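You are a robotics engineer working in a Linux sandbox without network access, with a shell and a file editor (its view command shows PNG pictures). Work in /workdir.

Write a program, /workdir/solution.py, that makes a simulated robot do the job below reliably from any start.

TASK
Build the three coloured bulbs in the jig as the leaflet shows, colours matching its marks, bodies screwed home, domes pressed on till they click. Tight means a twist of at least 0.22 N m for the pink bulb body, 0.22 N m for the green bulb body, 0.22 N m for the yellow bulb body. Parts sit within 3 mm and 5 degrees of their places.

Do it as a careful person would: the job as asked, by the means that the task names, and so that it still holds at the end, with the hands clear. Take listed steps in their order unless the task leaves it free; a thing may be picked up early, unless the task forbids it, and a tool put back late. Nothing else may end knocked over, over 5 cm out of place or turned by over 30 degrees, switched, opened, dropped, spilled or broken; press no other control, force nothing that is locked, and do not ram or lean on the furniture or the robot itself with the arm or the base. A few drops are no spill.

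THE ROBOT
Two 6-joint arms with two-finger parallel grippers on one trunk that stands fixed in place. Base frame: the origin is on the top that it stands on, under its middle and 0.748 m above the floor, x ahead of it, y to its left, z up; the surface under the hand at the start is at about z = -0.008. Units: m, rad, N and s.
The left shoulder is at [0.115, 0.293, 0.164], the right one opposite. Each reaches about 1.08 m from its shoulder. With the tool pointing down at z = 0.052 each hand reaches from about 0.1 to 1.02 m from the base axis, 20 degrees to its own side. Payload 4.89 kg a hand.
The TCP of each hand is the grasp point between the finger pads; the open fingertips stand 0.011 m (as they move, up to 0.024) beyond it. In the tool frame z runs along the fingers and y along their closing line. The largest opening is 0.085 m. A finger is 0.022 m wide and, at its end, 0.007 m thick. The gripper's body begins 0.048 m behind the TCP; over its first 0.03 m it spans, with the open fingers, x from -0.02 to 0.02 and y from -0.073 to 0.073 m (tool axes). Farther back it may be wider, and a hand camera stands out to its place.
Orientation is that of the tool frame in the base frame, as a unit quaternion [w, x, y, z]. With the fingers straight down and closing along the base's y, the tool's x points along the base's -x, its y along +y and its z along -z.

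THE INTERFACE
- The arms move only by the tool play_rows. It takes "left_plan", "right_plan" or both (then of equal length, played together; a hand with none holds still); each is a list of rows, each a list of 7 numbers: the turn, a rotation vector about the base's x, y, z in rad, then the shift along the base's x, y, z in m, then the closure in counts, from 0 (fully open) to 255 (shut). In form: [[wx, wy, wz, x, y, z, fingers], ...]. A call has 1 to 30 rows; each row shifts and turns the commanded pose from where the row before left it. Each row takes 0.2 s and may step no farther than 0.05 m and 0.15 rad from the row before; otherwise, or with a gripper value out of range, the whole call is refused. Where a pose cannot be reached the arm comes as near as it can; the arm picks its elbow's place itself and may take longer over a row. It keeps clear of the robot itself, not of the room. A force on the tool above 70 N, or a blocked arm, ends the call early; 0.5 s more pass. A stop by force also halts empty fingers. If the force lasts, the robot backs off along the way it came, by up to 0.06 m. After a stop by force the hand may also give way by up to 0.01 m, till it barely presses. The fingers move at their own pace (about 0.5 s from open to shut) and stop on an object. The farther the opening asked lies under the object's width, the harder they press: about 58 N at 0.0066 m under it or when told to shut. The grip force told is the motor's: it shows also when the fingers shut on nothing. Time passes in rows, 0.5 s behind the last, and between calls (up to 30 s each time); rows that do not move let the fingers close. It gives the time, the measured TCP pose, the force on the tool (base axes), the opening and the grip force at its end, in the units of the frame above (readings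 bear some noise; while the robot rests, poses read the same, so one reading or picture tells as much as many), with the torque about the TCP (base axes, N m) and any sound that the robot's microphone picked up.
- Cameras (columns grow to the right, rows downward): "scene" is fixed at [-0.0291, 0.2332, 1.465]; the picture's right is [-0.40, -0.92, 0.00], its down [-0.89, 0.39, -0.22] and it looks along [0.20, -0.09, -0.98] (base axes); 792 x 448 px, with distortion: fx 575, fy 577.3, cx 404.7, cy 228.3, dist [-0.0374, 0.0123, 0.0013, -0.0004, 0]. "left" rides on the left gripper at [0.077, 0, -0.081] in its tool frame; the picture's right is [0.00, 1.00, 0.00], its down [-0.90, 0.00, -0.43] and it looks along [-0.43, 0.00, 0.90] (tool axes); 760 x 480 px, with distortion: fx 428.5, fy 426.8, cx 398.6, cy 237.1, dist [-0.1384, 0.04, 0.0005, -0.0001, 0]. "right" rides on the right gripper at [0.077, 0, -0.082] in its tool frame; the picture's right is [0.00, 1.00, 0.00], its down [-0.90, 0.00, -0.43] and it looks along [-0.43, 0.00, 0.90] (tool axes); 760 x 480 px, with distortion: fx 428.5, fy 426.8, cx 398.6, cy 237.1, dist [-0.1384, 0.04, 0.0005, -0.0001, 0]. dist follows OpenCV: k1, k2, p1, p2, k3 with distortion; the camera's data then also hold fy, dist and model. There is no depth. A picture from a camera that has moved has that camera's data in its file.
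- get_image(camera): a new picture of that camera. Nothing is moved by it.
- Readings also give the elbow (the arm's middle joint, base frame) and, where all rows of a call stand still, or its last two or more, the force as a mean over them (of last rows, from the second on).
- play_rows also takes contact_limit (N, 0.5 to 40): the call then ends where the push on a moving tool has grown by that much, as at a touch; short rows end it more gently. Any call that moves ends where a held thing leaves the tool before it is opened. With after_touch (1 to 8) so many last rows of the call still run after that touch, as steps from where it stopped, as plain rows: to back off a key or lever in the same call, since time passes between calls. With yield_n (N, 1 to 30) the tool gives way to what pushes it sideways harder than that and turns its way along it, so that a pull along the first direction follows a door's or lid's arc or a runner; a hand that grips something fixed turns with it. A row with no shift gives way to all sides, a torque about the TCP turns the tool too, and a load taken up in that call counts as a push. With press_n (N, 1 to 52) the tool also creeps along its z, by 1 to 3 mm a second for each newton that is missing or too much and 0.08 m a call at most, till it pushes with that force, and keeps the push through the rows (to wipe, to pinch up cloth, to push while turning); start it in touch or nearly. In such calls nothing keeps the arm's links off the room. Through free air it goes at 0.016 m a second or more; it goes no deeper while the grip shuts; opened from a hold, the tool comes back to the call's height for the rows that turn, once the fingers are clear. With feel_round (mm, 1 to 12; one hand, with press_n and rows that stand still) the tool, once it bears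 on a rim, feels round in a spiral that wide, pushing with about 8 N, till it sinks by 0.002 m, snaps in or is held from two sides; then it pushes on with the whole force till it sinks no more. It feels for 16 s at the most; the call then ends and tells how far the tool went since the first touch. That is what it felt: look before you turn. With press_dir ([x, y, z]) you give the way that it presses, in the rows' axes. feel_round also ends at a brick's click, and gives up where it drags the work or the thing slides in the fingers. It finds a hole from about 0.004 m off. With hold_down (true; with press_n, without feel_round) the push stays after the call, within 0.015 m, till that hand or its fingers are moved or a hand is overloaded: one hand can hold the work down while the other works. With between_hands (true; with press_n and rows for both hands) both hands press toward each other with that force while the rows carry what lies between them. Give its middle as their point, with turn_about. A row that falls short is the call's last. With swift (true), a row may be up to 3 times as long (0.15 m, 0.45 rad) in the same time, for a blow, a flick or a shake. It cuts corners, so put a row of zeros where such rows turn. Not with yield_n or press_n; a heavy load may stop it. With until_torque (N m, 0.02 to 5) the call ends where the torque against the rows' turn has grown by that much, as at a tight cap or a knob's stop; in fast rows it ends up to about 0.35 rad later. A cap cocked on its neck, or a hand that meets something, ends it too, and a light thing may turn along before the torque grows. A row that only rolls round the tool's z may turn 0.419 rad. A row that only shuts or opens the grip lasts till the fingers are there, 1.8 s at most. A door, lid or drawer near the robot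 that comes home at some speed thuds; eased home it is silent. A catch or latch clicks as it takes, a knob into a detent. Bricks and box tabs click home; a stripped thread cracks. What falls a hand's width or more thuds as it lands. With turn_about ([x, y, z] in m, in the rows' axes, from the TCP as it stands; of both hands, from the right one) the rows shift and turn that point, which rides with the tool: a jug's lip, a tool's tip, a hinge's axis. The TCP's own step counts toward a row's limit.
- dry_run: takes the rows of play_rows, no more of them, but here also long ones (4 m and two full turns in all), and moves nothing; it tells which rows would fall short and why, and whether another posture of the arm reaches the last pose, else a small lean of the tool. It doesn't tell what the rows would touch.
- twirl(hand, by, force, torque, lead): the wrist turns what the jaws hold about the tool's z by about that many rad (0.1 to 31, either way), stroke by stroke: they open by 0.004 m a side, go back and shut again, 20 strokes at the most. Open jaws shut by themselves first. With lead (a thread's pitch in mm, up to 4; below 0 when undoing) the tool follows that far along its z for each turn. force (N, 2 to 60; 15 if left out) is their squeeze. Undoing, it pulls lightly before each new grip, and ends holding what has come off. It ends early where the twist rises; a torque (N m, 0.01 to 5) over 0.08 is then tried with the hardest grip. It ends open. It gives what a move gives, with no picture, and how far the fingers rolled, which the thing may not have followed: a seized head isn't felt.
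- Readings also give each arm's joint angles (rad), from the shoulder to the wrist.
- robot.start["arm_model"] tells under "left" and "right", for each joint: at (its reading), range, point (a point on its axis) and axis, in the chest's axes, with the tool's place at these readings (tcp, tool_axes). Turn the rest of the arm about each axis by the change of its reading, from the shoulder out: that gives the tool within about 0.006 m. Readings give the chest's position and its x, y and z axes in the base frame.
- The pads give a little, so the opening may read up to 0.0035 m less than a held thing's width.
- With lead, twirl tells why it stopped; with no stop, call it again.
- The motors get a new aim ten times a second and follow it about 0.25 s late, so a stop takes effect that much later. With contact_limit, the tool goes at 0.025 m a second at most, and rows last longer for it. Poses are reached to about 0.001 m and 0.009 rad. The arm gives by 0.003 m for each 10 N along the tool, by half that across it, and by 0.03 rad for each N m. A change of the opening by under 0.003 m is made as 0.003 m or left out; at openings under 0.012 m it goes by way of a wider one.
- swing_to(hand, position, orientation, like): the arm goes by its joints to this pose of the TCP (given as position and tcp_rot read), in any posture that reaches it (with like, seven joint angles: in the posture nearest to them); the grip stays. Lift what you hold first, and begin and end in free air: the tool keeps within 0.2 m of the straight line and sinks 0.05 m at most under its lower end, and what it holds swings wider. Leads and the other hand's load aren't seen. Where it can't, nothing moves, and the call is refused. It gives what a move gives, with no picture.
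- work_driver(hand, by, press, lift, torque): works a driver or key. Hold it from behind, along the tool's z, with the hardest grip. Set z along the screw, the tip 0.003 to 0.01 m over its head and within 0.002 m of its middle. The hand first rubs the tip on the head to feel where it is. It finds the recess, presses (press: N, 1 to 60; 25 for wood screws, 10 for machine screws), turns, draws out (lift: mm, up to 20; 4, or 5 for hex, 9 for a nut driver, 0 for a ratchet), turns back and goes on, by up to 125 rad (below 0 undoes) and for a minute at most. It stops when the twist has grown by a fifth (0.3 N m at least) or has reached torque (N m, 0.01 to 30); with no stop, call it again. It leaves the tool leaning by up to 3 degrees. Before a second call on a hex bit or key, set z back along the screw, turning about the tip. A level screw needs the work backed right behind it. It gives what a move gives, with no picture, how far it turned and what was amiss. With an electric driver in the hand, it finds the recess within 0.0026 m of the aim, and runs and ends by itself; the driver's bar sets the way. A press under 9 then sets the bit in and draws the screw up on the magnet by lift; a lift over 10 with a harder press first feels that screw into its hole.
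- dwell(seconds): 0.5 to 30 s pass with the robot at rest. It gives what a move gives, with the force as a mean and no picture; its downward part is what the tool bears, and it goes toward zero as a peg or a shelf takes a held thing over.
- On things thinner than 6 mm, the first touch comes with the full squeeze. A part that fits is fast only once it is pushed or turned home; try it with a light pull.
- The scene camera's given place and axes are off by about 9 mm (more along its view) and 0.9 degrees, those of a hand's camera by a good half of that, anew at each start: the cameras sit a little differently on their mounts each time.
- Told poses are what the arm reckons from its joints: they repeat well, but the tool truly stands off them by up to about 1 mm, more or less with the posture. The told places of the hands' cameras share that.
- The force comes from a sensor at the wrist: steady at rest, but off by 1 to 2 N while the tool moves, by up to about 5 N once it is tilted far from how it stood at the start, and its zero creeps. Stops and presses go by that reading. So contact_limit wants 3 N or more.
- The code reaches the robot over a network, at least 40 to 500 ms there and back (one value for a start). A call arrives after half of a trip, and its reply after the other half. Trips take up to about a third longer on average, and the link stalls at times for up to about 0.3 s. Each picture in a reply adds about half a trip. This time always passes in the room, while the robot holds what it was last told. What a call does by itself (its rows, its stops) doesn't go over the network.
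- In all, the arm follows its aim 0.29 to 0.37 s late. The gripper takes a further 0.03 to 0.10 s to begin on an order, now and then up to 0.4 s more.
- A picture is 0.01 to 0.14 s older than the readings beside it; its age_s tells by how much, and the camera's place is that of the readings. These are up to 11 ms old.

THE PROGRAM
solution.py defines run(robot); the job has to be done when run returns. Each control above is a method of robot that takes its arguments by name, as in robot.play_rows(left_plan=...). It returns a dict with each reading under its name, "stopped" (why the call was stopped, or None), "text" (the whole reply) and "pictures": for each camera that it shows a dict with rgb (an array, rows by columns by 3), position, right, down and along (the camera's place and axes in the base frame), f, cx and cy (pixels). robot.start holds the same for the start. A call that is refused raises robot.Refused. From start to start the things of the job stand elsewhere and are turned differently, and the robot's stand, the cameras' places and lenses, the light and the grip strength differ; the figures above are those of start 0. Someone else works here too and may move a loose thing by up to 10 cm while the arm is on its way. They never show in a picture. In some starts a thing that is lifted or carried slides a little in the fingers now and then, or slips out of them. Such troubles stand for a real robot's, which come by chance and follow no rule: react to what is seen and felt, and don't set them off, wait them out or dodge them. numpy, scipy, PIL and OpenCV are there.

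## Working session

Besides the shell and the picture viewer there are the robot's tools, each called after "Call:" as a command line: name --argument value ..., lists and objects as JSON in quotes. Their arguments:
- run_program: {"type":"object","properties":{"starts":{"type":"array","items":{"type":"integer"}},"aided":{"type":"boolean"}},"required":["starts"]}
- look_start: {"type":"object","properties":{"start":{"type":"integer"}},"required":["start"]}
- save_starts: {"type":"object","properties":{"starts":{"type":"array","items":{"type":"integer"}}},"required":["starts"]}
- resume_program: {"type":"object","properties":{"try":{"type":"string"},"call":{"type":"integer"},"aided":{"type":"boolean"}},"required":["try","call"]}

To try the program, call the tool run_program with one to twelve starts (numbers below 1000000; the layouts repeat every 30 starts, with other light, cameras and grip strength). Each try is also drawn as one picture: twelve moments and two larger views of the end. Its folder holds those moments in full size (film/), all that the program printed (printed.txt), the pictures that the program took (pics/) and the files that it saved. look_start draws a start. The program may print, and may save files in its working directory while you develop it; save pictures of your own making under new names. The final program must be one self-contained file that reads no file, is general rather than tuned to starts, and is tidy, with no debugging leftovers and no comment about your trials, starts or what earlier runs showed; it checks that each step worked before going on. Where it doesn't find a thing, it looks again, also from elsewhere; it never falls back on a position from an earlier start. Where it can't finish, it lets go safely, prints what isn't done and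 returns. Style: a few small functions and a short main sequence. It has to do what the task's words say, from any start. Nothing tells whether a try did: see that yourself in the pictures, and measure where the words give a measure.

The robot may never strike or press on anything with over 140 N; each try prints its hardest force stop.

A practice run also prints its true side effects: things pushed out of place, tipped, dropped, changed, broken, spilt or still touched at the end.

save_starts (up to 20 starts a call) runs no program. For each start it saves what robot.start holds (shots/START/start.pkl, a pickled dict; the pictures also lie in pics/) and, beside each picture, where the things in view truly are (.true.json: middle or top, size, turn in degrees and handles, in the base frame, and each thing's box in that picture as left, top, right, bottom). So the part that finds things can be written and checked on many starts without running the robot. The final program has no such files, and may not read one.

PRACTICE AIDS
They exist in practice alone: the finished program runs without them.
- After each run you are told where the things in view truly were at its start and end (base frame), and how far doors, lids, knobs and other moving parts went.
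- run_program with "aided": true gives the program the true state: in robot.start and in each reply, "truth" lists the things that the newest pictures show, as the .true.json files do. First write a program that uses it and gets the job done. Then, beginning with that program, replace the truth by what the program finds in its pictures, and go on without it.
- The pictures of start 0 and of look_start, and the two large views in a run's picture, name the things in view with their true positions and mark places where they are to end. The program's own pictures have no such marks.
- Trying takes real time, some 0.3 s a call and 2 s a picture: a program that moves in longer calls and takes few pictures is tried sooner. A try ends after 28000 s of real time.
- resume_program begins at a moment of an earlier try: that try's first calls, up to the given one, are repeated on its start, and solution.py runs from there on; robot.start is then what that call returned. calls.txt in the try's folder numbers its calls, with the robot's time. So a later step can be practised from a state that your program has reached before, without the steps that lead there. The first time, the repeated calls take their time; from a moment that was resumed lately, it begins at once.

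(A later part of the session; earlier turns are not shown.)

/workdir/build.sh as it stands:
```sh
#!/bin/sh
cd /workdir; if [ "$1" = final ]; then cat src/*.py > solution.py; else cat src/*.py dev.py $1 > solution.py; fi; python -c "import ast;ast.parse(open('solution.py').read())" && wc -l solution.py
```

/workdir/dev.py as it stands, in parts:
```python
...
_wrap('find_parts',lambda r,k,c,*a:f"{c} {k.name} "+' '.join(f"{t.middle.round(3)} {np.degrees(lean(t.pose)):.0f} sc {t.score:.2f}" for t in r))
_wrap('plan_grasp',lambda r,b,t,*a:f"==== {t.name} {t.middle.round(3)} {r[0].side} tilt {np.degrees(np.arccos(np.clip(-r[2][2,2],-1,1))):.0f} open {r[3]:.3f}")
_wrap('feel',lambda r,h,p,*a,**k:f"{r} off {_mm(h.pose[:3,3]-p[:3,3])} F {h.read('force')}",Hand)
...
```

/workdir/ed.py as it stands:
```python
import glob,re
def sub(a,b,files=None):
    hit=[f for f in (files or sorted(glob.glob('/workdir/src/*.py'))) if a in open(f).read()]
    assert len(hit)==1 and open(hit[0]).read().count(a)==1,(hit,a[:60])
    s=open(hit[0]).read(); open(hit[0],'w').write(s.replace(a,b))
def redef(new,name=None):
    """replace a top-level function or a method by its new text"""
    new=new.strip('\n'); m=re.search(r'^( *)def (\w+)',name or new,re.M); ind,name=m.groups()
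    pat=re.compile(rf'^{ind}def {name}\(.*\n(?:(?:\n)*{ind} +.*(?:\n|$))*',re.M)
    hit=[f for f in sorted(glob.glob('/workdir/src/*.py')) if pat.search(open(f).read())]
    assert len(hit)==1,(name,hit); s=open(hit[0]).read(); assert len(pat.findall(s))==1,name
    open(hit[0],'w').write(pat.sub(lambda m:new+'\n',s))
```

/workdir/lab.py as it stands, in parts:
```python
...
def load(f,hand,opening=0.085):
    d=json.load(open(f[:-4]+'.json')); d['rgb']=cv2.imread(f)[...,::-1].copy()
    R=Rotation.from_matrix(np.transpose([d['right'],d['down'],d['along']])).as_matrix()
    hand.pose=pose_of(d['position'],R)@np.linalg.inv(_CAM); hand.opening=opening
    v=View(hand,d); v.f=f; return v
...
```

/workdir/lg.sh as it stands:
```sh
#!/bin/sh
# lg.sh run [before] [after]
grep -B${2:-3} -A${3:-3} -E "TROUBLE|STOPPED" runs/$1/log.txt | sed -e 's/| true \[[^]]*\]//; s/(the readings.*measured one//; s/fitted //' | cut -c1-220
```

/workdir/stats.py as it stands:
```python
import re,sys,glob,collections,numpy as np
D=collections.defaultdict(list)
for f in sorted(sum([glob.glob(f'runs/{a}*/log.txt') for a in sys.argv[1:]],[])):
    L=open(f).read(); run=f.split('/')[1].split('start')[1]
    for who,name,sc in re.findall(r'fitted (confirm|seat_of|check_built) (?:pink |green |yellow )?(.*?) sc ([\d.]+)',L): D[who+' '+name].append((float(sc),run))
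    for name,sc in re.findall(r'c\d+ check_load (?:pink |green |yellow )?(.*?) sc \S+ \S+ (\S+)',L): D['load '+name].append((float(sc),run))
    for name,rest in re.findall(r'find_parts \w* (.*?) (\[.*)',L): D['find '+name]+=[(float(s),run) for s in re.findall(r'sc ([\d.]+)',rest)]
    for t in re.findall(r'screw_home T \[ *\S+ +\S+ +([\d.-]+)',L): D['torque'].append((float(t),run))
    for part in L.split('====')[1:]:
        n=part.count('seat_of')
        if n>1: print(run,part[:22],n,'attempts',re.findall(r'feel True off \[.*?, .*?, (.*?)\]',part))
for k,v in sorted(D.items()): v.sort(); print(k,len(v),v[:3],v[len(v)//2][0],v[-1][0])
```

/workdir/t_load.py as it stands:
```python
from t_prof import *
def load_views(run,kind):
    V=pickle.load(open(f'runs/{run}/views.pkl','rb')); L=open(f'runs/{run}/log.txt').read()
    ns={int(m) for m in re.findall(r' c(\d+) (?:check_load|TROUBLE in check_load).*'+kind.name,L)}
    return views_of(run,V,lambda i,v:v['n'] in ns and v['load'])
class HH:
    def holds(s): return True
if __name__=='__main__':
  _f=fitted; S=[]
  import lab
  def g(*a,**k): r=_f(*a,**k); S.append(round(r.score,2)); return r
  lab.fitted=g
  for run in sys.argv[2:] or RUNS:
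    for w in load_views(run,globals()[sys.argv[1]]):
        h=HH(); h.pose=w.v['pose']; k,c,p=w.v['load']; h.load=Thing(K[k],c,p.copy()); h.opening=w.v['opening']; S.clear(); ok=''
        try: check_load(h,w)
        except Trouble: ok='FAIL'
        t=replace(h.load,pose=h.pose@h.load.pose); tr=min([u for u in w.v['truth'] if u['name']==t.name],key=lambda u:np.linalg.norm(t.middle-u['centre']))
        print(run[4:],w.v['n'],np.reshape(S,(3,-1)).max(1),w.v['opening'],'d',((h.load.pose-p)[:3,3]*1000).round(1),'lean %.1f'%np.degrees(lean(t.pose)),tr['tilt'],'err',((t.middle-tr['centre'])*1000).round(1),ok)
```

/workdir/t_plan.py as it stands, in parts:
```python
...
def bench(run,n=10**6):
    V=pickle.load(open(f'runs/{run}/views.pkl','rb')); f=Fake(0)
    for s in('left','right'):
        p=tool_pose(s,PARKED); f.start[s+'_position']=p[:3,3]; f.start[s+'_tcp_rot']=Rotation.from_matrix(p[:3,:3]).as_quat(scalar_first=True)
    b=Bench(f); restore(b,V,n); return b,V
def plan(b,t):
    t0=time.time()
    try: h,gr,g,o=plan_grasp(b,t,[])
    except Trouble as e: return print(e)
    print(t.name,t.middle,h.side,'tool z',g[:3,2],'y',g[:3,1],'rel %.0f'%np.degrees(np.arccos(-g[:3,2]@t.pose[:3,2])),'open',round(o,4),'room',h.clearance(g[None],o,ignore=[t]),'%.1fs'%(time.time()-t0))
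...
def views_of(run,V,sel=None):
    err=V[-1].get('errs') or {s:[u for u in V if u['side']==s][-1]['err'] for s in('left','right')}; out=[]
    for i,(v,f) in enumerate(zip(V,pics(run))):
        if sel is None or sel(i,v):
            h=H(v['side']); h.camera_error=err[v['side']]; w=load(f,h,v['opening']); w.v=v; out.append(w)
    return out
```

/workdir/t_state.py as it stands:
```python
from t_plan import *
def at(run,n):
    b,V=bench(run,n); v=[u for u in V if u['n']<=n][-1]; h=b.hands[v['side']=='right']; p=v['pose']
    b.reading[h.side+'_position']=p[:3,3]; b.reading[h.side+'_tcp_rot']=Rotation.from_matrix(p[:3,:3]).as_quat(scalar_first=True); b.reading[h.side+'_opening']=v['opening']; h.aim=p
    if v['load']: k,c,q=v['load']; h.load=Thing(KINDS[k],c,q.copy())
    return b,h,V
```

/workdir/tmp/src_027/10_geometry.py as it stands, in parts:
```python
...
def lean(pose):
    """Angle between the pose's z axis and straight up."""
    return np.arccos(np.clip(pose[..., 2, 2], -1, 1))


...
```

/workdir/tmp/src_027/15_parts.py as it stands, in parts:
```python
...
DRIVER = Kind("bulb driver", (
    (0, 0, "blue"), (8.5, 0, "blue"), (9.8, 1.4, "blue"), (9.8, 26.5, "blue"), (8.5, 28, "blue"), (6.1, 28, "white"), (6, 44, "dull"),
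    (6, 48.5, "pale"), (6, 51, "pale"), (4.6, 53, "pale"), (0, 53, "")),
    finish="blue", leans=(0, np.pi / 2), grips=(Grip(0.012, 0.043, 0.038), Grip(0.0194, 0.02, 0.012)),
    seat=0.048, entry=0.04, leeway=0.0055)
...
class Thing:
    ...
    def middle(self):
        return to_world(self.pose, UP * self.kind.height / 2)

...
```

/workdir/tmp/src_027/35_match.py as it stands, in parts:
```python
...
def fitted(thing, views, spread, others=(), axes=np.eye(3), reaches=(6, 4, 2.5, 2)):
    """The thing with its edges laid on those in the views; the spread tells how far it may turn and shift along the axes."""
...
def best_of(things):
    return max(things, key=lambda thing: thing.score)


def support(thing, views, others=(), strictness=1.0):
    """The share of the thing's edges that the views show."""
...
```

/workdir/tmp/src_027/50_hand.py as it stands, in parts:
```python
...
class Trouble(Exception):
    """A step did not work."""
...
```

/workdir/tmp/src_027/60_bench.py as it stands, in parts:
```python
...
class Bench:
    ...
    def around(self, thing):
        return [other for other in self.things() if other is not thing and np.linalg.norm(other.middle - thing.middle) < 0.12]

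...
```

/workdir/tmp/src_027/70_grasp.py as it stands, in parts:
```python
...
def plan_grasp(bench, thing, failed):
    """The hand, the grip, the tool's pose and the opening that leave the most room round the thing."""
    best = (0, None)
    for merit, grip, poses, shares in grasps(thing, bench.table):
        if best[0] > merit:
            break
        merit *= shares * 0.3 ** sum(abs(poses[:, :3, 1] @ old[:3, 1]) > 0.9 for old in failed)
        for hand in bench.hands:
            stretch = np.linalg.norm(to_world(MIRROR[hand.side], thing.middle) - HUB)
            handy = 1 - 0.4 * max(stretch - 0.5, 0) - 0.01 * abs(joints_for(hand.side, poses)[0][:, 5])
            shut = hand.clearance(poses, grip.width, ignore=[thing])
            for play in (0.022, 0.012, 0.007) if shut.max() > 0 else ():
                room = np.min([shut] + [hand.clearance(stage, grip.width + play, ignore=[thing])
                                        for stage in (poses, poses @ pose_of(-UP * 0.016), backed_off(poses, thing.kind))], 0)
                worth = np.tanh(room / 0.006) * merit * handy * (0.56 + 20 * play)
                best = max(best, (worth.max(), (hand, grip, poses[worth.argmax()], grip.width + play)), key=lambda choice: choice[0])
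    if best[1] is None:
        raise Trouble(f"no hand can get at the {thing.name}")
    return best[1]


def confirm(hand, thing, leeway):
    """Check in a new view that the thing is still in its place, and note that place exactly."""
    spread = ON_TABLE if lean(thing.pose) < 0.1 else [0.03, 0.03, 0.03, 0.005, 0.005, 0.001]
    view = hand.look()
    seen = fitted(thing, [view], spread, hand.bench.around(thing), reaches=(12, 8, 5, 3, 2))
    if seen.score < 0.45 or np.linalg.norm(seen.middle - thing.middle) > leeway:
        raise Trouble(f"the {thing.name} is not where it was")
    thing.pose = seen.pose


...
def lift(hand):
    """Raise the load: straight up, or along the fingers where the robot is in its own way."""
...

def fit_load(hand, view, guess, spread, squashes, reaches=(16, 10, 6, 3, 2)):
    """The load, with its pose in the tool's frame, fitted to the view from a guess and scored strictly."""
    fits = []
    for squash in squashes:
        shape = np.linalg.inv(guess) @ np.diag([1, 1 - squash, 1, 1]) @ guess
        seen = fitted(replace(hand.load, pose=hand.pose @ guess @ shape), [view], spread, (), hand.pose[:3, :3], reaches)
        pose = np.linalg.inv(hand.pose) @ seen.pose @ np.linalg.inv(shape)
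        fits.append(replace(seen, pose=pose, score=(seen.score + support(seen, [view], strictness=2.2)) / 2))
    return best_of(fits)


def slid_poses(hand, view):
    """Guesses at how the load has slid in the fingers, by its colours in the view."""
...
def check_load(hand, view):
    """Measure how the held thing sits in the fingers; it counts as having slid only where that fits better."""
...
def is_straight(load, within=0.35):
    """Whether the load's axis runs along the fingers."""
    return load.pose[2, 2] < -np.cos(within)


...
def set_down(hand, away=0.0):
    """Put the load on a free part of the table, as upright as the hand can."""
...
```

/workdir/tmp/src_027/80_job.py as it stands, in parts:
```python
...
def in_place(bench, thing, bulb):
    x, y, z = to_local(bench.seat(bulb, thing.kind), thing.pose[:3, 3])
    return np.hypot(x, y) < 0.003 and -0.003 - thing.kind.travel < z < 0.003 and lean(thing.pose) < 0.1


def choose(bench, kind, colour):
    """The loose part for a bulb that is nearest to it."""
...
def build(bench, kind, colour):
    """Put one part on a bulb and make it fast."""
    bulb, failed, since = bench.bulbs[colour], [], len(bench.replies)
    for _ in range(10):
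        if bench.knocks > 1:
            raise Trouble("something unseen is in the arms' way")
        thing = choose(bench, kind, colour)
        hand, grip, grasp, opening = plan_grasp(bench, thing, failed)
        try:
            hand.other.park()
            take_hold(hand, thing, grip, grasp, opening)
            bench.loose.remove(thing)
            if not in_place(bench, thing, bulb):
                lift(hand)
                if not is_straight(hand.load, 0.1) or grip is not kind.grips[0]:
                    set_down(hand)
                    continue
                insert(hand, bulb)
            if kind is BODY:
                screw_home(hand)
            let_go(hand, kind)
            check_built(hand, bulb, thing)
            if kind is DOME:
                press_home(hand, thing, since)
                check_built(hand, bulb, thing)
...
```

View /workdir/tmp/s.png

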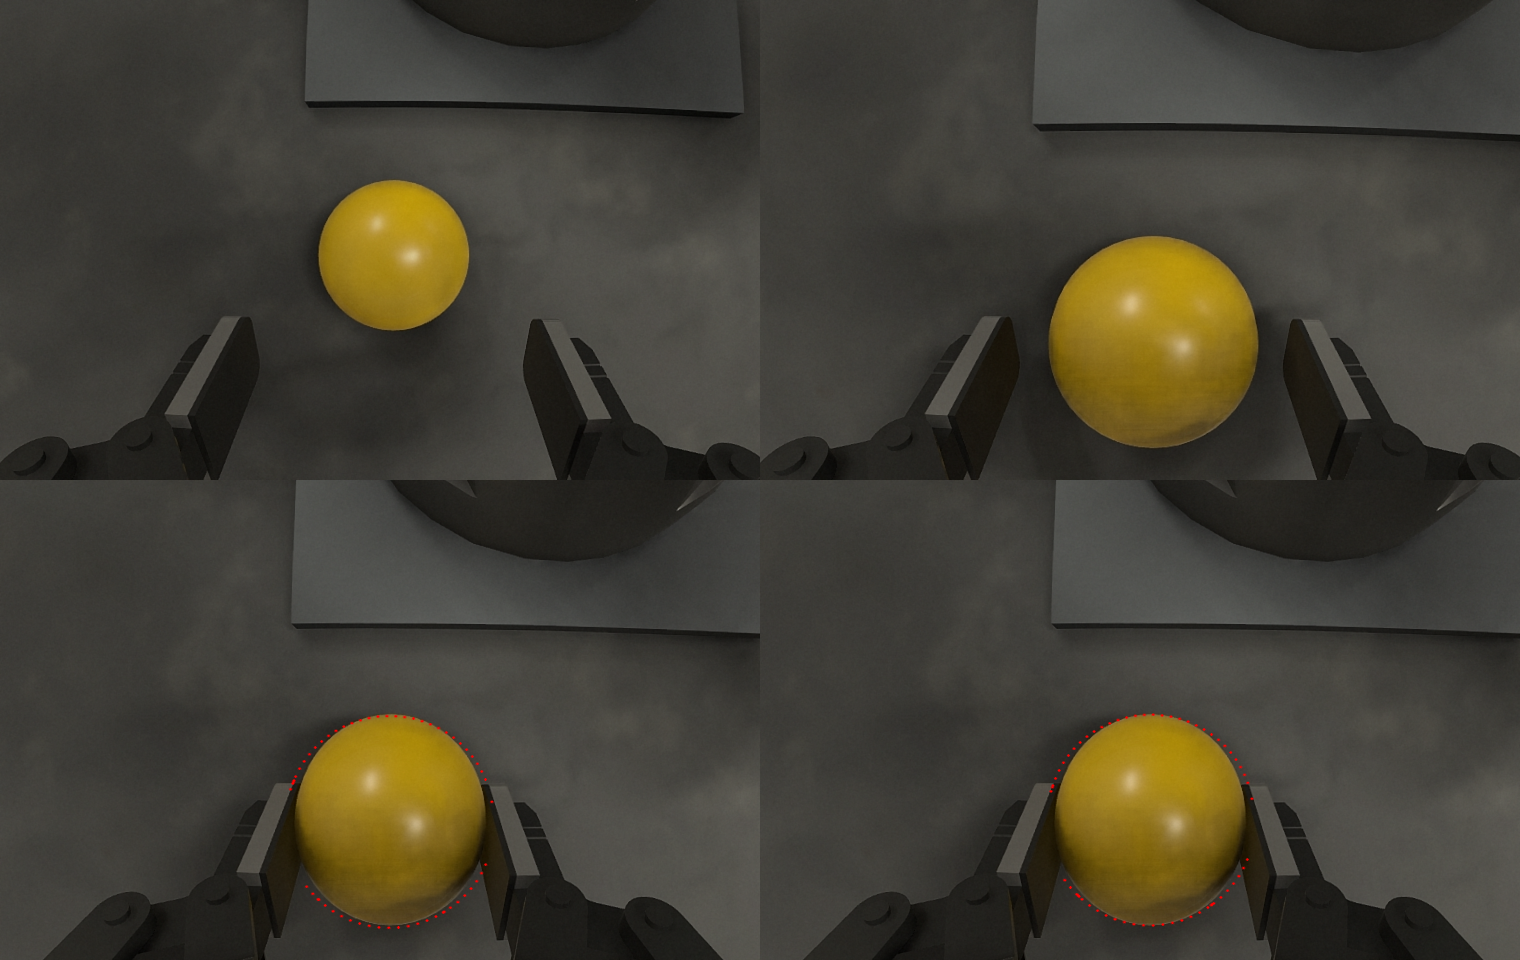

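```bash
cd /workdir && cat > tmp/e.py <<'EOF'
from ed import *
redef('''
def fit_load(hand, view, guess, spread, squashes, reaches=(16, 10, 6, 3, 2)):
    """The load, with its pose in the tool's frame, fitted to the view from a guess; having turned counts against a fit."""
    fits = []
    for squash in squashes:
        shape = np.linalg.inv(guess) @ np.diag([1, 1 - squash, 1, 1]) @ guess
        seen = fitted(replace(hand.load, pose=hand.pose @ guess @ shape), [view], spread, (), hand.pose[:3, :3], reaches)
        pose = np.linalg.inv(hand.pose) @ seen.pose @ np.linalg.inv(shape)
        turned = np.linalg.norm(pose[:3, 2] - hand.load.pose[:3, 2])
        fits.append(replace(seen, pose=pose, score=(seen.score + support(seen, [view], strictness=2.2)) / 2 - 0.12 * turned))
    return best_of(fits)
''')
sub('''    if best[1] is None:
        raise Trouble(f"no hand can get at the {thing.name}")
    return best[1]
''','''    return best[1]


def next_pick(bench, wanted, failed):
    """The wanted thing and a plan to grasp it; where no hand gets at it, the same for a loose thing beside it."""
    beside = [other for other in bench.around(wanted) if other in bench.loose]
    for thing in sorted([wanted, *beside], key=lambda thing: np.linalg.norm(thing.middle - wanted.middle)):
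        plan = plan_grasp(bench, thing, failed)
        if plan:
            return thing, *plan
    raise Trouble(f"no hand can get at the {wanted.name}")
''')
sub('''the opening that leave the most room round the thing."""''','''the opening that leave the most room round the thing, if there are any."""''')
sub('''        thing = choose(bench, kind, colour)
        hand, grip, grasp, opening = plan_grasp(bench, thing, failed)
''','''        wanted = choose(bench, kind, colour)
        thing, hand, grip, grasp, opening = next_pick(bench, wanted, failed)
''')
sub('''            if not in_place(bench, thing, bulb):
                lift(hand)
                if not is_straight(hand.load, 0.1) or grip is not kind.grips[0]:
                    set_down(hand)
''','''            if thing is not wanted or not in_place(bench, thing, bulb):
                lift(hand)
                if thing is not wanted or not is_straight(hand.load, 0.1) or grip is not kind.grips[0]:
                    set_down(hand, 0.0 if thing is wanted else 0.2)
''')
EOF
python - < tmp/e.py; sed -i "s/^_wrap('plan_grasp',lambda r,b,t,\*a:f/_wrap('plan_grasp',lambda r,b,t,*a:r and f/" dev.py; sed -i 's/try: h,gr,g,o=plan_grasp(b,t,\[\])/try: t,h,gr,g,o=next_pick(b,t,[])/' t_plan.py; grep -n "driver" runs/027_start33/log.txt | cut -c1-160 | tail -12; cat > tmp/x.py <<'EOF'
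from t_plan import *
b,V=bench('027_start33',760)
t=min((t for t in b.loose if t.kind is DRIVER),key=lambda t:t.middle[1]); print(t.middle,t.pose[:3,2],[(u.name,u.middle) for u in b.around(t)])
for i in range(3):
    u=next_pick(b,t,[])[0]; plan(b,t)
    if u is t: break
    b.loose.remove(u)
EOF
python - < tmp/x.py; cat t_slip.py | head -30
```

```text
94:  873.5 c646 plan_grasp ==== bulb driver [0.204 0.042 0.024] left tilt 0 open 0.034
95:  903.5 c662 fitted confirm bulb driver sc 0.85 d [0.1, 0.1, 0.0] lean 0.0 | true [0.203, 0.042, 0.024] tilt 0 err [0.7, 0.1, -0.5]
97:  908.4 c667 fitted confirm bulb driver sc 0.87 d [-0.2, 0.0, 0.0] lean 0.0 | true [0.203, 0.042, 0.024] tilt 0 err [0.5, 0.1, -0.5]
100:  920.0 c677 DROP bulb driver 1.3 [ 0.2   -0.06   0.136]
102:  948.6 c700 find_parts  bulb driver [ 0.225 -0.149  0.007] 91 sc 0.87
103:  948.6 c700 plan_grasp ==== bulb driver [0.285 0.354 0.024] left tilt 0 open 0.034
104:  958.1 c706 fitted confirm bulb driver sc 0.83 d [-0.3, 0.0, -0.0] lean 0.0 | true [0.285, 0.354, 0.024] tilt 0 err [-0.2, 0.1, -0.5]
106:  963.0 c711 fitted confirm bulb driver sc 0.87 d [0.1, -0.1, -0.0] lean 0.0 | true [0.285, 0.354, 0.024] tilt 0 err [-0.1, -0.0, -0.5]
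109:  975.3 c722 check_load bulb driver sc 0.71 0.80 0.80 lean 0.3 0.0119 30.6 | true [0.3, 0.161, 0.127] tilt 0 err [0.2, -0.2, 0.1]
113:  989.4 c733 fitted check_built bulb driver sc 0.85 d [0.1, -0.1, 0.3] lean 0.1 | true [0.288, 0.164, 0.072] tilt 0 err [0.7, 0.0, -0.2]
114:  989.4 c733 TROUBLE in plan_grasp : no hand can get at the bulb driver [] [([0.288, 0.164, 0.149], 0.0235, 0.0)]
115: 1004.4 c741 TROUBLE in plan_grasp : no hand can get at the bulb driver [] []
[ 0.2251 -0.149   0.007 ] [-0.6128  0.7902 -0.0098] [('yellow bulb dome', array([ 0.1944, -0.1665,  0.0182]))]
yellow bulb dome [ 0.1944 -0.1665  0.0182] right tool z [ 0.  0. -1.] y [-0.5    0.866  0.   ] rel 0 open 0.0775 room [0.0193] 2.5s
bulb driver [ 0.2251 -0.149   0.007 ] right tool z [ 0.3649 -0.4708 -0.8032] y [ 0.7902  0.6128 -0.0002] rel 54 open 0.0414 room [0.0252] 1.0s
from t_load import *
import lab
rng=np.random.default_rng(0)
for kn in sys.argv[1:]:
  kind=globals()[kn]; E=[]; t0=time.time(); SC=[]
  for run in ['017_start11','017_start7','019_start94','019_start40','019_start66','017_start22']:
    for w in load_views(run,kind)[:3]:
        h=HH(); h.pose=w.v['pose']; k,c,p=w.v['load']; h.load=Thing(K[k],c,p.copy())
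        ref=fit_load(h,w,p,GRIPPED,kind.squashes,(6,4,2.5,2)); SC.append(ref.score)
        for size in (0,.3,1):
            d=rng.uniform(-1,1,6)*[.03,.25,.03,.008,.001,.01]*size
            h.load=Thing(K[k],c,np.linalg.inv(moved(np.eye(4),d))@p)
            try: check_load(h,w); e=(h.load.pose-ref.pose)[:3,3]*1000
            except Trouble: e=np.full(3,99.)
            E.append([np.hypot(*e[:2]),abs(e[2])])
  E=np.reshape(E,(-1,3,2)); print(kn,'%.1fs'%((time.time()-t0)/len(E)/3),'ref',np.percentile(SC,[0,50,100]).round(2))
  for i in range(3): print('  xy',np.sort(E[:,i,0])[[len(E)//2,-4,-3,-2,-1]].round(1),'z',np.sort(E[:,i,1])[[len(E)//2,-4,-3,-2,-1]].round(1))
```

```bash
cd /workdir && (timeout 500 python - DOME DRIVER < t_slip.py > tmp/a.txt 2>&1 & timeout 500 python - BODY SINK DISC < t_slip.py > tmp/b.txt 2>&1; wait); cat tmp/a.txt tmp/b.txt; cat > tmp/x.py <<'EOF'
from t_state import *
run='027_start39'
b,h,V=at(run,1440); h.holds=lambda:True
for w in views_of(run,V,lambda i,v:v['n']==1440):
    check_load(h,w); print(np.degrees(lean(h.pose@h.load.pose)))
EOF
python - < tmp/x.py; ./build.sh
```

```text
DOME 2.7s ref [0.75 0.79 0.84]
  xy [0. 0. 0. 0. 0.] z [0. 0. 0. 0. 0.]
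  xy [0.2 0.3 0.3 0.4 1. ] z [0.1 0.2 0.2 0.3 0.3]
  xy [0.4 0.6 0.6 0.8 1.6] z [0.1 0.1 0.4 0.5 0.7]
DRIVER 0.9s ref [0.71 0.77 0.79]
  xy [0.  0.4 0.4 0.8 0.9] z [0.  1.2 1.4 2.  2.3]
  xy [0.3 0.6 0.7 0.7 0.7] z [0.8 1.3 1.4 1.8 2. ]
  xy [0.4 0.5 0.6 1.  1.4] z [1.2 1.6 1.7 2.1 4.1]
BODY 1.4s ref [0.6  0.67 0.75]
  xy [0.  0.  0.  0.  0.9] z [0.  0.  0.  0.  0.7]
  xy [0.2 0.7 0.7 0.7 1. ] z [0.1 0.5 0.5 0.5 0.5]
  xy [0.4 0.5 0.5 0.6 0.8] z [0.1 0.2 0.3 0.3 0.5]
SINK 1.0s ref [0.7  0.77 0.81]
  xy [0. 0. 0. 0. 0.] z [0. 0. 0. 0. 0.]
  xy [0.1 0.2 0.2 0.2 0.3] z [0.2 0.3 0.3 0.3 0.4]
  xy [0.2 0.2 0.3 0.3 0.5] z [0.2 0.3 0.3 0.4 0.6]
DISC 0.8s ref [0.56 0.66 0.78]
  xy [0.  0.  0.2 0.3 0.4] z [0.  0.  0.4 0.5 0.6]
  xy [0.3 0.3 0.4 0.4 0.4] z [0.3 0.5 0.5 0.5 0.6]
  xy [0.3 0.3 0.5 0.5 0.5] z [0.3 0.5 0.6 0.6 0.7]
0.028673576088556915
1578 solution.py
```

Call:
run_program --starts '[61,36,53,54,34,41,45,50]' --aided true

```text
start 61: the program ran to its end; ended at 1159 s after 1140 calls; force stops 0; side effects: none; picture: runs/028_start61/film.png
truly, at the start (base frame, m): bulb driver middle [0.531, 0.182, 0.023], turned -2.0 degrees; heat sink middle [0.216, 0.163, 0.004], turned -90.0 degrees; pink light disc middle [0.219, -0.051, 0.003], turned 107.0 degrees; bulb driver middle [0.447, 0.191, 0.023], turned 24.0 degrees; heat sink middle [0.259, 0.255, 0.004], turned -59.0 degrees; green light disc middle [0.476, -0.217, 0.003], turned -22.0 degrees; bulb driver middle [0.165, 0.089, 0.023], turned -64.0 degrees; heat sink middle [0.528, 0.118, 0.004], turned -40.0 degrees; yellow light disc middle [0.169, -0.356, 0.003], turned -44.0 degrees; pink bulb body middle [0.362, 0.189, 0.028], turned 6.0 degrees; pink bulb dome middle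 [0.589, -0.288, 0.018], turned -21.0 degrees; green bulb body middle [0.133, -0.009, 0.028], turned -127.0 degrees; green bulb dome middle [0.389, -0.202, 0.018], turned -99.0 degrees; yellow bulb body middle [0.476, -0.026, 0.028], turned -61.0 degrees; yellow bulb dome middle [0.322, -0.442, 0.018], turned -16.0 degrees; leaflet middle [0.704, 0.035, 0.13], turned -84.0 degrees
truly, at the end (base frame, m): green bulb body middle [0.312, -0.001, 0.05], turned -52.0 degrees; green bulb dome middle [0.312, -0.001, 0.102], turned -54.0 degrees; yellow bulb body middle [0.31, -0.101, 0.05], turned 119.0 degrees; yellow bulb dome middle [0.31, -0.101, 0.102], turned -1.0 degrees
All three bulbs are built.
END leaflet moved 0.0 [5, 5, 5] cpu 61 wall 1009 MB 247

start 36: the program ran to its end; ended at 1358 s after 1224 calls; force stops 0; side effects: none; picture: runs/028_start36/film.png
truly, at the start (base frame, m): bulb driver middle [0.288, 0.419, 0.021], turned -120.0 degrees; heat sink middle [0.151, 0.349, 0.002], turned 174.0 degrees; pink light disc middle [0.14, 0.063, 0.0], turned 89.0 degrees; bulb driver middle [0.471, 0.322, 0.021], turned 97.0 degrees; heat sink middle [0.263, 0.514, 0.002], turned -130.0 degrees; green light disc middle [0.441, -0.078, 0.0], turned -55.0 degrees; bulb driver middle [0.236, 0.392, 0.021], turned -30.0 degrees; heat sink middle [0.458, 0.478, 0.002], turned 22.0 degrees; yellow light disc middle [0.094, -0.005, 0.0], turned -63.0 degrees; pink bulb body middle [0.489, 0.009, 0.025], turned 2.0 degrees; pink bulb dome middle [0.208, -0.207, 0.015], turned 125.0 degrees; green bulb body middle [0.285, -0.116, 0.025], turned 0.0 degrees; green bulb dome middle [0.189, -0.344, 0.015], turned -9.0 degrees;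 yellow bulb body middle [0.145, 0.268, 0.025], turned -42.0 degrees; yellow bulb dome middle [0.175, 0.169, 0.015], turned 159.0 degrees; leaflet middle [0.665, 0.197, 0.127], turned -99.0 degrees
truly, at the end (base frame, m): pink bulb body middle [0.309, 0.248, 0.047], turned -163.0 degrees; pink bulb dome middle [0.309, 0.248, 0.099], turned -175.0 degrees; green bulb body middle [0.299, 0.148, 0.047], turned -150.0 degrees; green bulb dome middle [0.299, 0.148, 0.099], turned 81.0 degrees; yellow bulb body middle [0.289, 0.049, 0.047], turned 107.0 degrees; yellow bulb dome middle [0.289, 0.049, 0.099], turned 145.0 degrees
All three bulbs are built.
END leaflet moved 0.0 [5, 5, 5] cpu 70 wall 1163 MB 234

start 53: the program ran to its end; ended at 1299 s after 1250 calls; force stops 0; side effects: none; picture: runs/028_start53/film.png
truly, at the start (base frame, m): bulb driver middle [0.198, -0.038, 0.019], turned -105.0 degrees; heat sink middle [0.439, 0.136, 0.0], turned -17.0 degrees; pink light disc middle [0.155, -0.361, -0.002], turned 74.0 degrees; bulb driver middle [0.203, 0.259, 0.019], turned -167.0 degrees; heat sink middle [0.348, 0.176, 0.0], turned -32.0 degrees; green light disc middle [0.196, -0.441, -0.002], turned 121.0 degrees; bulb driver middle [0.288, 0.436, 0.019], turned -99.0 degrees; heat sink middle [0.104, 0.019, 0.0], turned 141.0 degrees; yellow light disc middle [0.272, -0.381, -0.002], turned 3.0 degrees; pink bulb body middle [0.346, 0.028, 0.016], turned -129.0 degrees; pink bulb dome middle [0.057, -0.281, 0.013], turned -117.0 degrees; green bulb body middle [0.373, -0.226, 0.023], turned 93.0 degrees; green bulb dome middle [0.262, -0.276, 0.013], turned 86.0 degrees; yellow bulb body middle [0.286, 0.281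, 0.023], turned -1.0 degrees; yellow bulb dome middle [0.088, -0.077, 0.013], turned -130.0 degrees; leaflet middle [0.657, 0.036, 0.125], turned -103.0 degrees
truly, at the end (base frame, m): heat sink middle [0.265, -0.12, 0.078], turned -18.0 degrees; bulb driver middle [0.277, -0.02, 0.067], turned 178.0 degrees; green light disc middle [0.151, -0.477, -0.002], turned 123.0 degrees; heat sink middle [0.277, -0.02, 0.078], turned -100.0 degrees; yellow light disc middle [0.266, -0.12, 0.091], turned 5.0 degrees; pink bulb body middle [0.289, 0.079, 0.045], turned 52.0 degrees; pink bulb dome middle [0.289, 0.079, 0.097], turned -58.0 degrees; green bulb body middle [0.277, -0.021, 0.045], turned -58.0 degrees; green bulb dome middle [0.262, -0.276, 0.013], turned 86.0 degrees; yellow bulb body middle [0.265, -0.12, 0.045], turned 120.0 degrees; yellow bulb dome middle [0.265, -0.12, 0.097], turned -160.0 degrees
Trying again: the green light disc is not where it was.
Giving up the green bulb: no hand can get at the green light disc.
Not done: the green bulb's light disc, the green bulb's bulb dome.
END leaflet moved 0.0 [5, 3, 5] cpu 94 wall 1175 MB 238

start 54: the program ran to its end; ended at 1437 s after 1304 calls; force stops 0; side effects: none; picture: runs/028_start54/film.png
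truly, at the start (base frame, m): bulb driver middle [0.295, 0.254, 0.019], turned -53.0 degrees; heat sink middle [0.193, -0.094, 0.0], turned -35.0 degrees; pink light disc middle [0.181, -0.365, -0.001], turned -47.0 degrees; bulb driver middle [0.465, -0.216, 0.019], turned -47.0 degrees; heat sink middle [0.253, 0.064, 0.0], turned 176.0 degrees; green light disc middle [0.156, -0.555, -0.001], turned -28.0 degrees; bulb driver middle [0.213, 0.295, 0.019], turned -77.0 degrees; heat sink middle [0.503, -0.006, 0.0], turned 3.0 degrees; yellow light disc middle [0.293, -0.558, -0.001], turned -3.0 degrees; pink bulb body middle [0.129, -0.215, 0.024], turned 15.0 degrees; pink bulb dome middle [0.339, -0.39, 0.014], turned -169.0 degrees; green bulb body middle [0.45, -0.301, 0.024], turned 180.0 degrees; green bulb dome middle [0.024, -0.208, 0.014], turned -161.0 degrees; yellow bulb body middle [0.114, 0.003, 0.024], turned 106.0 degrees; yellow bulb dome middle [0.375, -0.517, 0.014], turned -93.0 degrees; leaflet middle [0.645, -0.101, 0.125], turned -93.0 degrees
truly, at the end (base frame, m): bulb driver middle [0.244, -0.242, 0.067], turned -137.0 degrees; heat sink middle [0.244, -0.242, 0.078], turned -12.0 degrees; yellow light disc middle [0.244, -0.242, 0.092], turned 72.0 degrees; pink bulb body middle [0.267, -0.043, 0.046], turned -134.0 degrees; pink bulb dome middle [0.267, -0.043, 0.098], turned -109.0 degrees; green bulb body middle [0.256, -0.143, 0.046], turned 30.0 degrees; green bulb dome middle [0.256, -0.143, 0.098], turned -146.0 degrees; yellow bulb body middle [0.244, -0.242, 0.046], turned 152.0 degrees; yellow bulb dome middle [0.244, -0.242, 0.098], turned -33.0 degrees
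All three bulbs are built.
END leaflet moved 0.0 [5, 5, 5] cpu 78 wall 1217 MB 271

start 34: the program ran to its end; ended at 1570 s after 1158 calls; force stops 0; side effects: none; picture: runs/028_start34/film.png
truly, at the start (base frame, m): bulb driver middle [0.149, 0.073, 0.018], turned -175.0 degrees; heat sink middle [0.398, 0.247, -0.001], turned -134.0 degrees; pink light disc middle [0.095, -0.056, -0.003], turned 117.0 degrees; bulb driver middle [0.196, 0.226, 0.018], turned -175.0 degrees; heat sink middle [0.234, 0.29, -0.001], turned -58.0 degrees; green light disc middle [0.004, -0.196, -0.003], turned 109.0 degrees; bulb driver middle [0.379, 0.171, 0.018], turned -128.0 degrees; heat sink middle [0.296, 0.453, -0.001], turned -93.0 degrees; yellow light disc middle [0.097, -0.288, -0.003], turned 39.0 degrees; pink bulb body middle [0.128, 0.144, 0.022], turned 106.0 degrees; pink bulb dome middle [0.537, -0.216, 0.012], turned -171.0 degrees; green bulb body middle [0.316, -0.061, 0.016], turned 10.0 degrees; green bulb dome middle [0.231, -0.172, 0.012], turned 55.0 degrees; yellow bulb body middle [0.443, -0.106, 0.022], turned 18.0 degrees; yellow bulb dome middle [0.398, -0.239, 0.012], turned -76.0 degrees; leaflet middle [0.651, 0.048, 0.124], turned -97.0 degrees
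truly, at the end (base frame, m): bulb driver middle [0.276, 0.059, 0.066], turned -176.0 degrees; heat sink middle [0.276, 0.059, 0.077], turned -165.0 degrees; bulb driver middle [0.254, -0.038, 0.066], turned 161.0 degrees; green light disc middle [0.276, 0.059, 0.09], turned -9.0 degrees; heat sink middle [0.254, -0.038, 0.077], turned -102.0 degrees; yellow light disc middle [0.255, -0.038, 0.09], turned 97.0 degrees; pink bulb body middle [0.297, 0.157, 0.044], turned -60.0 degrees; pink bulb dome middle [0.297, 0.157, 0.096], turned -140.0 degrees; green bulb body middle [0.275, 0.059, 0.044], turned -151.0 degrees; green bulb dome middle [0.275, 0.059, 0.096], turned 64.0 degrees; yellow bulb body middle [0.254, -0.038, 0.044], turned -147.0 degrees; yellow bulb dome middle [0.254, -0.038, 0.096], turned -46.0 degrees
Trying again: the heat sink is not where it was.
All three bulbs are built.
END leaflet moved 0.0 [5, 5, 5] cpu 80 wall 1271 MB 226

start 41: the program ran to its end; ended at 1204 s after 1140 calls; force stops 0; side effects: none; picture: runs/028_start41/film.png
truly, at the start (base frame, m): bulb driver middle [0.26, 0.266, 0.026], turned 137.0 degrees; heat sink middle [0.533, 0.109, 0.007], turned 94.0 degrees; bulb driver middle [0.262, 0.59, 0.026], turned 133.0 degrees; heat sink middle [0.477, 0.262, 0.007], turned 103.0 degrees; bulb driver middle [0.392, 0.318, 0.026], turned -60.0 degrees; heat sink middle [0.4, 0.434, 0.007], turned 67.0 degrees; pink bulb body middle [0.374, 0.159, 0.024], turned 81.0 degrees; pink bulb dome middle [0.451, -0.132, 0.02], turned 122.0 degrees; green bulb body middle [0.45, -0.28, 0.03], turned 64.0 degrees; green bulb dome middle [0.183, -0.292, 0.02], turned 137.0 degrees; yellow bulb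 body middle [0.226, 0.196, 0.03], turned -149.0 degrees; leaflet middle [0.685, 0.012, 0.132], turned -97.0 degrees
truly, at the end (base frame, m): bulb driver middle [0.284, 0.016, 0.074], turned 13.0 degrees; heat sink middle [0.284, 0.015, 0.085], turned -8.0 degrees; yellow light disc middle [0.284, 0.016, 0.098], turned -91.0 degrees; pink bulb body middle [0.331, 0.21, 0.052], turned -127.0 degrees; pink bulb dome middle [0.331, 0.21, 0.105], turned 166.0 degrees; green bulb body middle [0.308, 0.113, 0.052], turned -71.0 degrees; green bulb dome middle [0.308, 0.113, 0.105], turned -149.0 degrees; yellow bulb body middle [0.284, 0.015, 0.052], turned 16.0 degrees; yellow bulb dome middle [0.284, 0.015, 0.105], turned 58.0 degrees
All three bulbs are built.
END leaflet moved 0.0 [5, 5, 5] cpu 73 wall 1110 MB 233

start 45: the program ran to its end; ended at 1413 s after 1164 calls; force stops 0; side effects: flex spool was pushed out of place; picture: runs/028_start45/film.png
truly, at the start (base frame, m): bulb driver middle [0.229, 0.153, 0.019], turned 65.0 degrees; heat sink middle [0.156, 0.029, 0.0], turned -146.0 degrees; pink light disc middle [0.361, -0.504, -0.002], turned -44.0 degrees; bulb driver middle [0.466, 0.239, 0.019], turned -167.0 degrees; heat sink middle [0.509, 0.024, 0.0], turned -85.0 degrees; green light disc middle [0.505, -0.285, -0.002], turned -89.0 degrees; bulb driver middle [0.165, 0.296, 0.019], turned 21.0 degrees; heat sink middle [0.144, 0.156, 0.0], turned -49.0 degrees; yellow light disc middle [0.173, -0.253, -0.002], turned -74.0 degrees; pink bulb body middle [0.299, 0.107, 0.023], turned 133.0 degrees; pink bulb dome middle [0.374, -0.348, 0.013], turned -1.0 degrees; green bulb body middle [0.357, -0.145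, 0.012], turned 35.0 degrees; yellow bulb body middle [0.243, 0.233, 0.023], turned 116.0 degrees; yellow bulb dome middle [0.15, -0.117, 0.013], turned 47.0 degrees; leaflet middle [0.67, -0.155, 0.125], turned -90.0 degrees
truly, at the end (base frame, m): bulb driver middle [0.283, -0.186, 0.067], turned -54.0 degrees; heat sink middle [0.283, -0.186, 0.078], turned -63.0 degrees; yellow light disc middle [0.283, -0.186, 0.091], turned -59.0 degrees; pink bulb body middle [0.277, 0.014, 0.045], turned -62.0 degrees; pink bulb dome middle [0.277, 0.014, 0.098], turned 60.0 degrees; green bulb body middle [0.28, -0.086, 0.045], turned 139.0 degrees; green bulb dome middle [0.28, -0.086, 0.098], turned -113.0 degrees; yellow bulb body middle [0.283, -0.186, 0.045], turned -109.0 degrees; yellow bulb dome middle [0.283, -0.186, 0.098], turned 22.0 degrees
Trying again: the pink light disc slipped out of the right hand.
All three bulbs are built.
END leaflet moved 0.0 [5, 5, 5] cpu 139 wall 1254 MB 246

start 50: the program ran to its end; ended at 1387 s after 1188 calls; force stops 0; side effects: none; picture: runs/028_start50/film.png
truly, at the start (base frame, m): bulb driver middle [0.247, 0.253, 0.019], turned 177.0 degrees; heat sink middle [0.308, 0.355, 0.0], turned -33.0 degrees; bulb driver middle [0.472, 0.049, 0.019], turned -47.0 degrees; heat sink middle [0.344, 0.142, 0.0], turned 20.0 degrees; green light disc middle [0.362, -0.327, -0.001], turned -157.0 degrees; bulb driver middle [0.25, 0.17, 0.019], turned 142.0 degrees; heat sink middle [0.422, 0.259, 0.0], turned -161.0 degrees; pink bulb body middle [0.403, -0.251, 0.024], turned -161.0 degrees; pink bulb dome middle [0.455, -0.15, 0.014], turned 119.0 degrees; green bulb body middle [0.14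, 0.054, 0.024], turned 75.0 degrees; green bulb dome middle [0.343, -0.441, 0.014], turned 32.0 degrees; yellow bulb body middle [0.158, 0.231, 0.024], turned 57.0 degrees; yellow bulb dome middle [0.254, -0.37, 0.014], turned -141.0 degrees; leaflet middle [0.644, -0.141, 0.125], turned -95.0 degrees
truly, at the end (base frame, m): green bulb body middle [0.271, -0.075, 0.046], turned -119.0 degrees; green bulb dome middle [0.271, -0.075, 0.098], turned 107.0 degrees; yellow bulb body middle [0.25, -0.173, 0.046], turned -169.0 degrees; yellow bulb dome middle [0.25, -0.173, 0.098], turned -141.0 degrees
All three bulbs are built.
END leaflet moved 0.0 [5, 5, 5] cpu 87 wall 1224 MB 235
```

```bash
cd /workdir; python - 028 < stats.py; ./lg.sh 028_start45 5 6; python - <<'EOF'
import pickle,numpy as np
V=pickle.load(open('/workdir/runs/028_start45/views.pkl','rb'))
last=None
names=set(t['name'] for v in V for t in v['truth']); print(names)
for v in V:
    s=[(t['centre'],t['tilt']) for t in v['truth'] if 'spool' in t['name']]
    if s: print(v['n'],v['side'],v['pose'][:3,3].round(3),s)
print([t for v in V for t in v['truth'] if 'spool' in t['name']][:1])
EOF
```

```text
check_built bulb body 24 [(0.78, '53'), (0.79, '41'), (0.79, '50')] 0.83 0.86
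check_built bulb dome 46 [(0.68, '36'), (0.78, '45'), (0.86, '53')] 0.89 0.9
check_built bulb driver 24 [(0.81, '45'), (0.82, '34'), (0.83, '41')] 0.84 0.87
check_built heat sink 24 [(0.55, '45'), (0.59, '41'), (0.6, '41')] 0.64 0.83
check_built light disc 23 [(0.78, '36'), (0.78, '41'), (0.78, '45')] 0.86 0.91
confirm bulb body 58 [(0.65, '34'), (0.72, '34'), (0.72, '36')] 0.82 0.91
confirm bulb dome 50 [(0.86, '36'), (0.88, '36'), (0.88, '50')] 0.9 0.91
confirm bulb driver 48 [(0.79, '34'), (0.82, '45'), (0.82, '45')] 0.86 0.88
confirm heat sink 55 [(0.01, '34'), (0.77, '36'), (0.79, '34')] 0.84 0.9
confirm light disc 67 [(0.0, '53'), (0.75, '53'), (0.79, '61')] 0.87 0.91
find bulb body 24 [(0.64, '45'), (0.73, '45'), (0.73, '45')] 0.8 0.87
find bulb dome 24 [(0.69, '61'), (0.74, '34'), (0.77, '41')] 0.86 0.96
find bulb driver 24 [(0.67, '53'), (0.76, '45'), (0.78, '45')] 0.88 0.91
find heat sink 25 [(0.59, '50'), (0.64, '45'), (0.64, '50')] 0.71 0.77
find light disc 27 [(0.52, '54'), (0.61, '54'), (0.71, '41')] 0.86 0.92
load bulb body 34 [(0.63, '45'), (0.63, '45'), (0.64, '41')] 0.7 0.79
load bulb dome 27 [(0.73, '36'), (0.73, '45'), (0.76, '36')] 0.8 0.85
load bulb driver 24 [(0.77, '34'), (0.77, '36'), (0.77, '54')] 0.79 0.81
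load heat sink 30 [(0.68, '36'), (0.7, '53'), (0.71, '53')] 0.79 0.83
load light disc 41 [(0.55, '53'), (0.57, '34'), (0.58, '45')] 0.69 0.82
seat_of bulb body 94 [(0.75, '50'), (0.76, '54'), (0.77, '50')] 0.84 0.87
seat_of socket 24 [(0.69, '50'), (0.69, '53'), (0.7, '45')] 0.76 0.86
torque 24 [(0.42, '61'), (0.43, '41'), (0.44, '50')] 0.52 0.79
 1014.3 c841 plan_grasp ==== pink light disc [ 0.36  -0.505 -0.002] right tilt 0 open 0.041
 1040.0 c857 confirm pink light disc sc 0.87 d [0.4, 0.2, 0.0] lean 0.0  tilt 0 err [-0.3, -0.5, 0.4]
 1044.6 c861 feel False off [0.6, -0.5, 0.2] F [ 1.3  0.7 -0.3]
 1044.6 c862 confirm pink light disc sc 0.90 d [-0.2, 0.0, -0.0] lean 0.0  tilt 0 err [-0.6, -0.5, 0.4]
 1047.9 c866 close_on 0.0188 47.8
 1050.4 c869 TROUBLE in feel : the pink light disc slipped out of the right hand [] [([0.361, -0.505, 0.046], 0.0073, 0.1)]
 1070.5 c888 find_parts pink light disc [ 0.36  -0.505 -0.002] 0 sc 0.91
 1070.5 c888 plan_grasp ==== pink light disc [ 0.36  -0.505 -0.002] right tilt 0 open 0.041
 1076.3 c894 confirm pink light disc sc 0.88 d [0.5, 0.1, -0.0] lean 0.0  tilt 0 err [0.4, -0.1, 0.4]
 1081.0 c898 feel False off [0.0, -0.2, 0.1] F [ 1.   0.4 -0.2]
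 1081.0 c899 confirm pink light disc sc 0.90 d [-0.3, -0.2, -0.0] lean 0.0  tilt 0 err [0.1, -0.3, 0.4]
 1084.2 c903 close_on 0.0185 43.0
{'pink bulb dome', 'leaflet', 'green bulb body', 'yellow light disc', 'green bulb dome', 'yellow bulb body', 'pink bulb body', 'pink light disc', 'green light disc', 'heat sink', 'bulb driver', 'yellow bulb dome', 'flex spool'}
857 right [ 0.36  -0.505  0.053] [([0.771, -0.672, 0.022], 0)]
862 right [ 0.361 -0.505  0.021] [([0.771, -0.672, 0.022], 0)]
894 right [ 0.36  -0.505  0.054] [([0.771, -0.672, 0.022], 0)]
899 right [ 0.36  -0.505  0.021] [([0.771, -0.672, 0.022], 0)]
[{'name': 'flex spool', 'centre': [0.771, -0.672, 0.022], 'size': [0.11, 0.11, 0.06], 'yaw': -47.0, 'tilt': 0, 'foot_top_z': [-0.008, 0.052]}]
```

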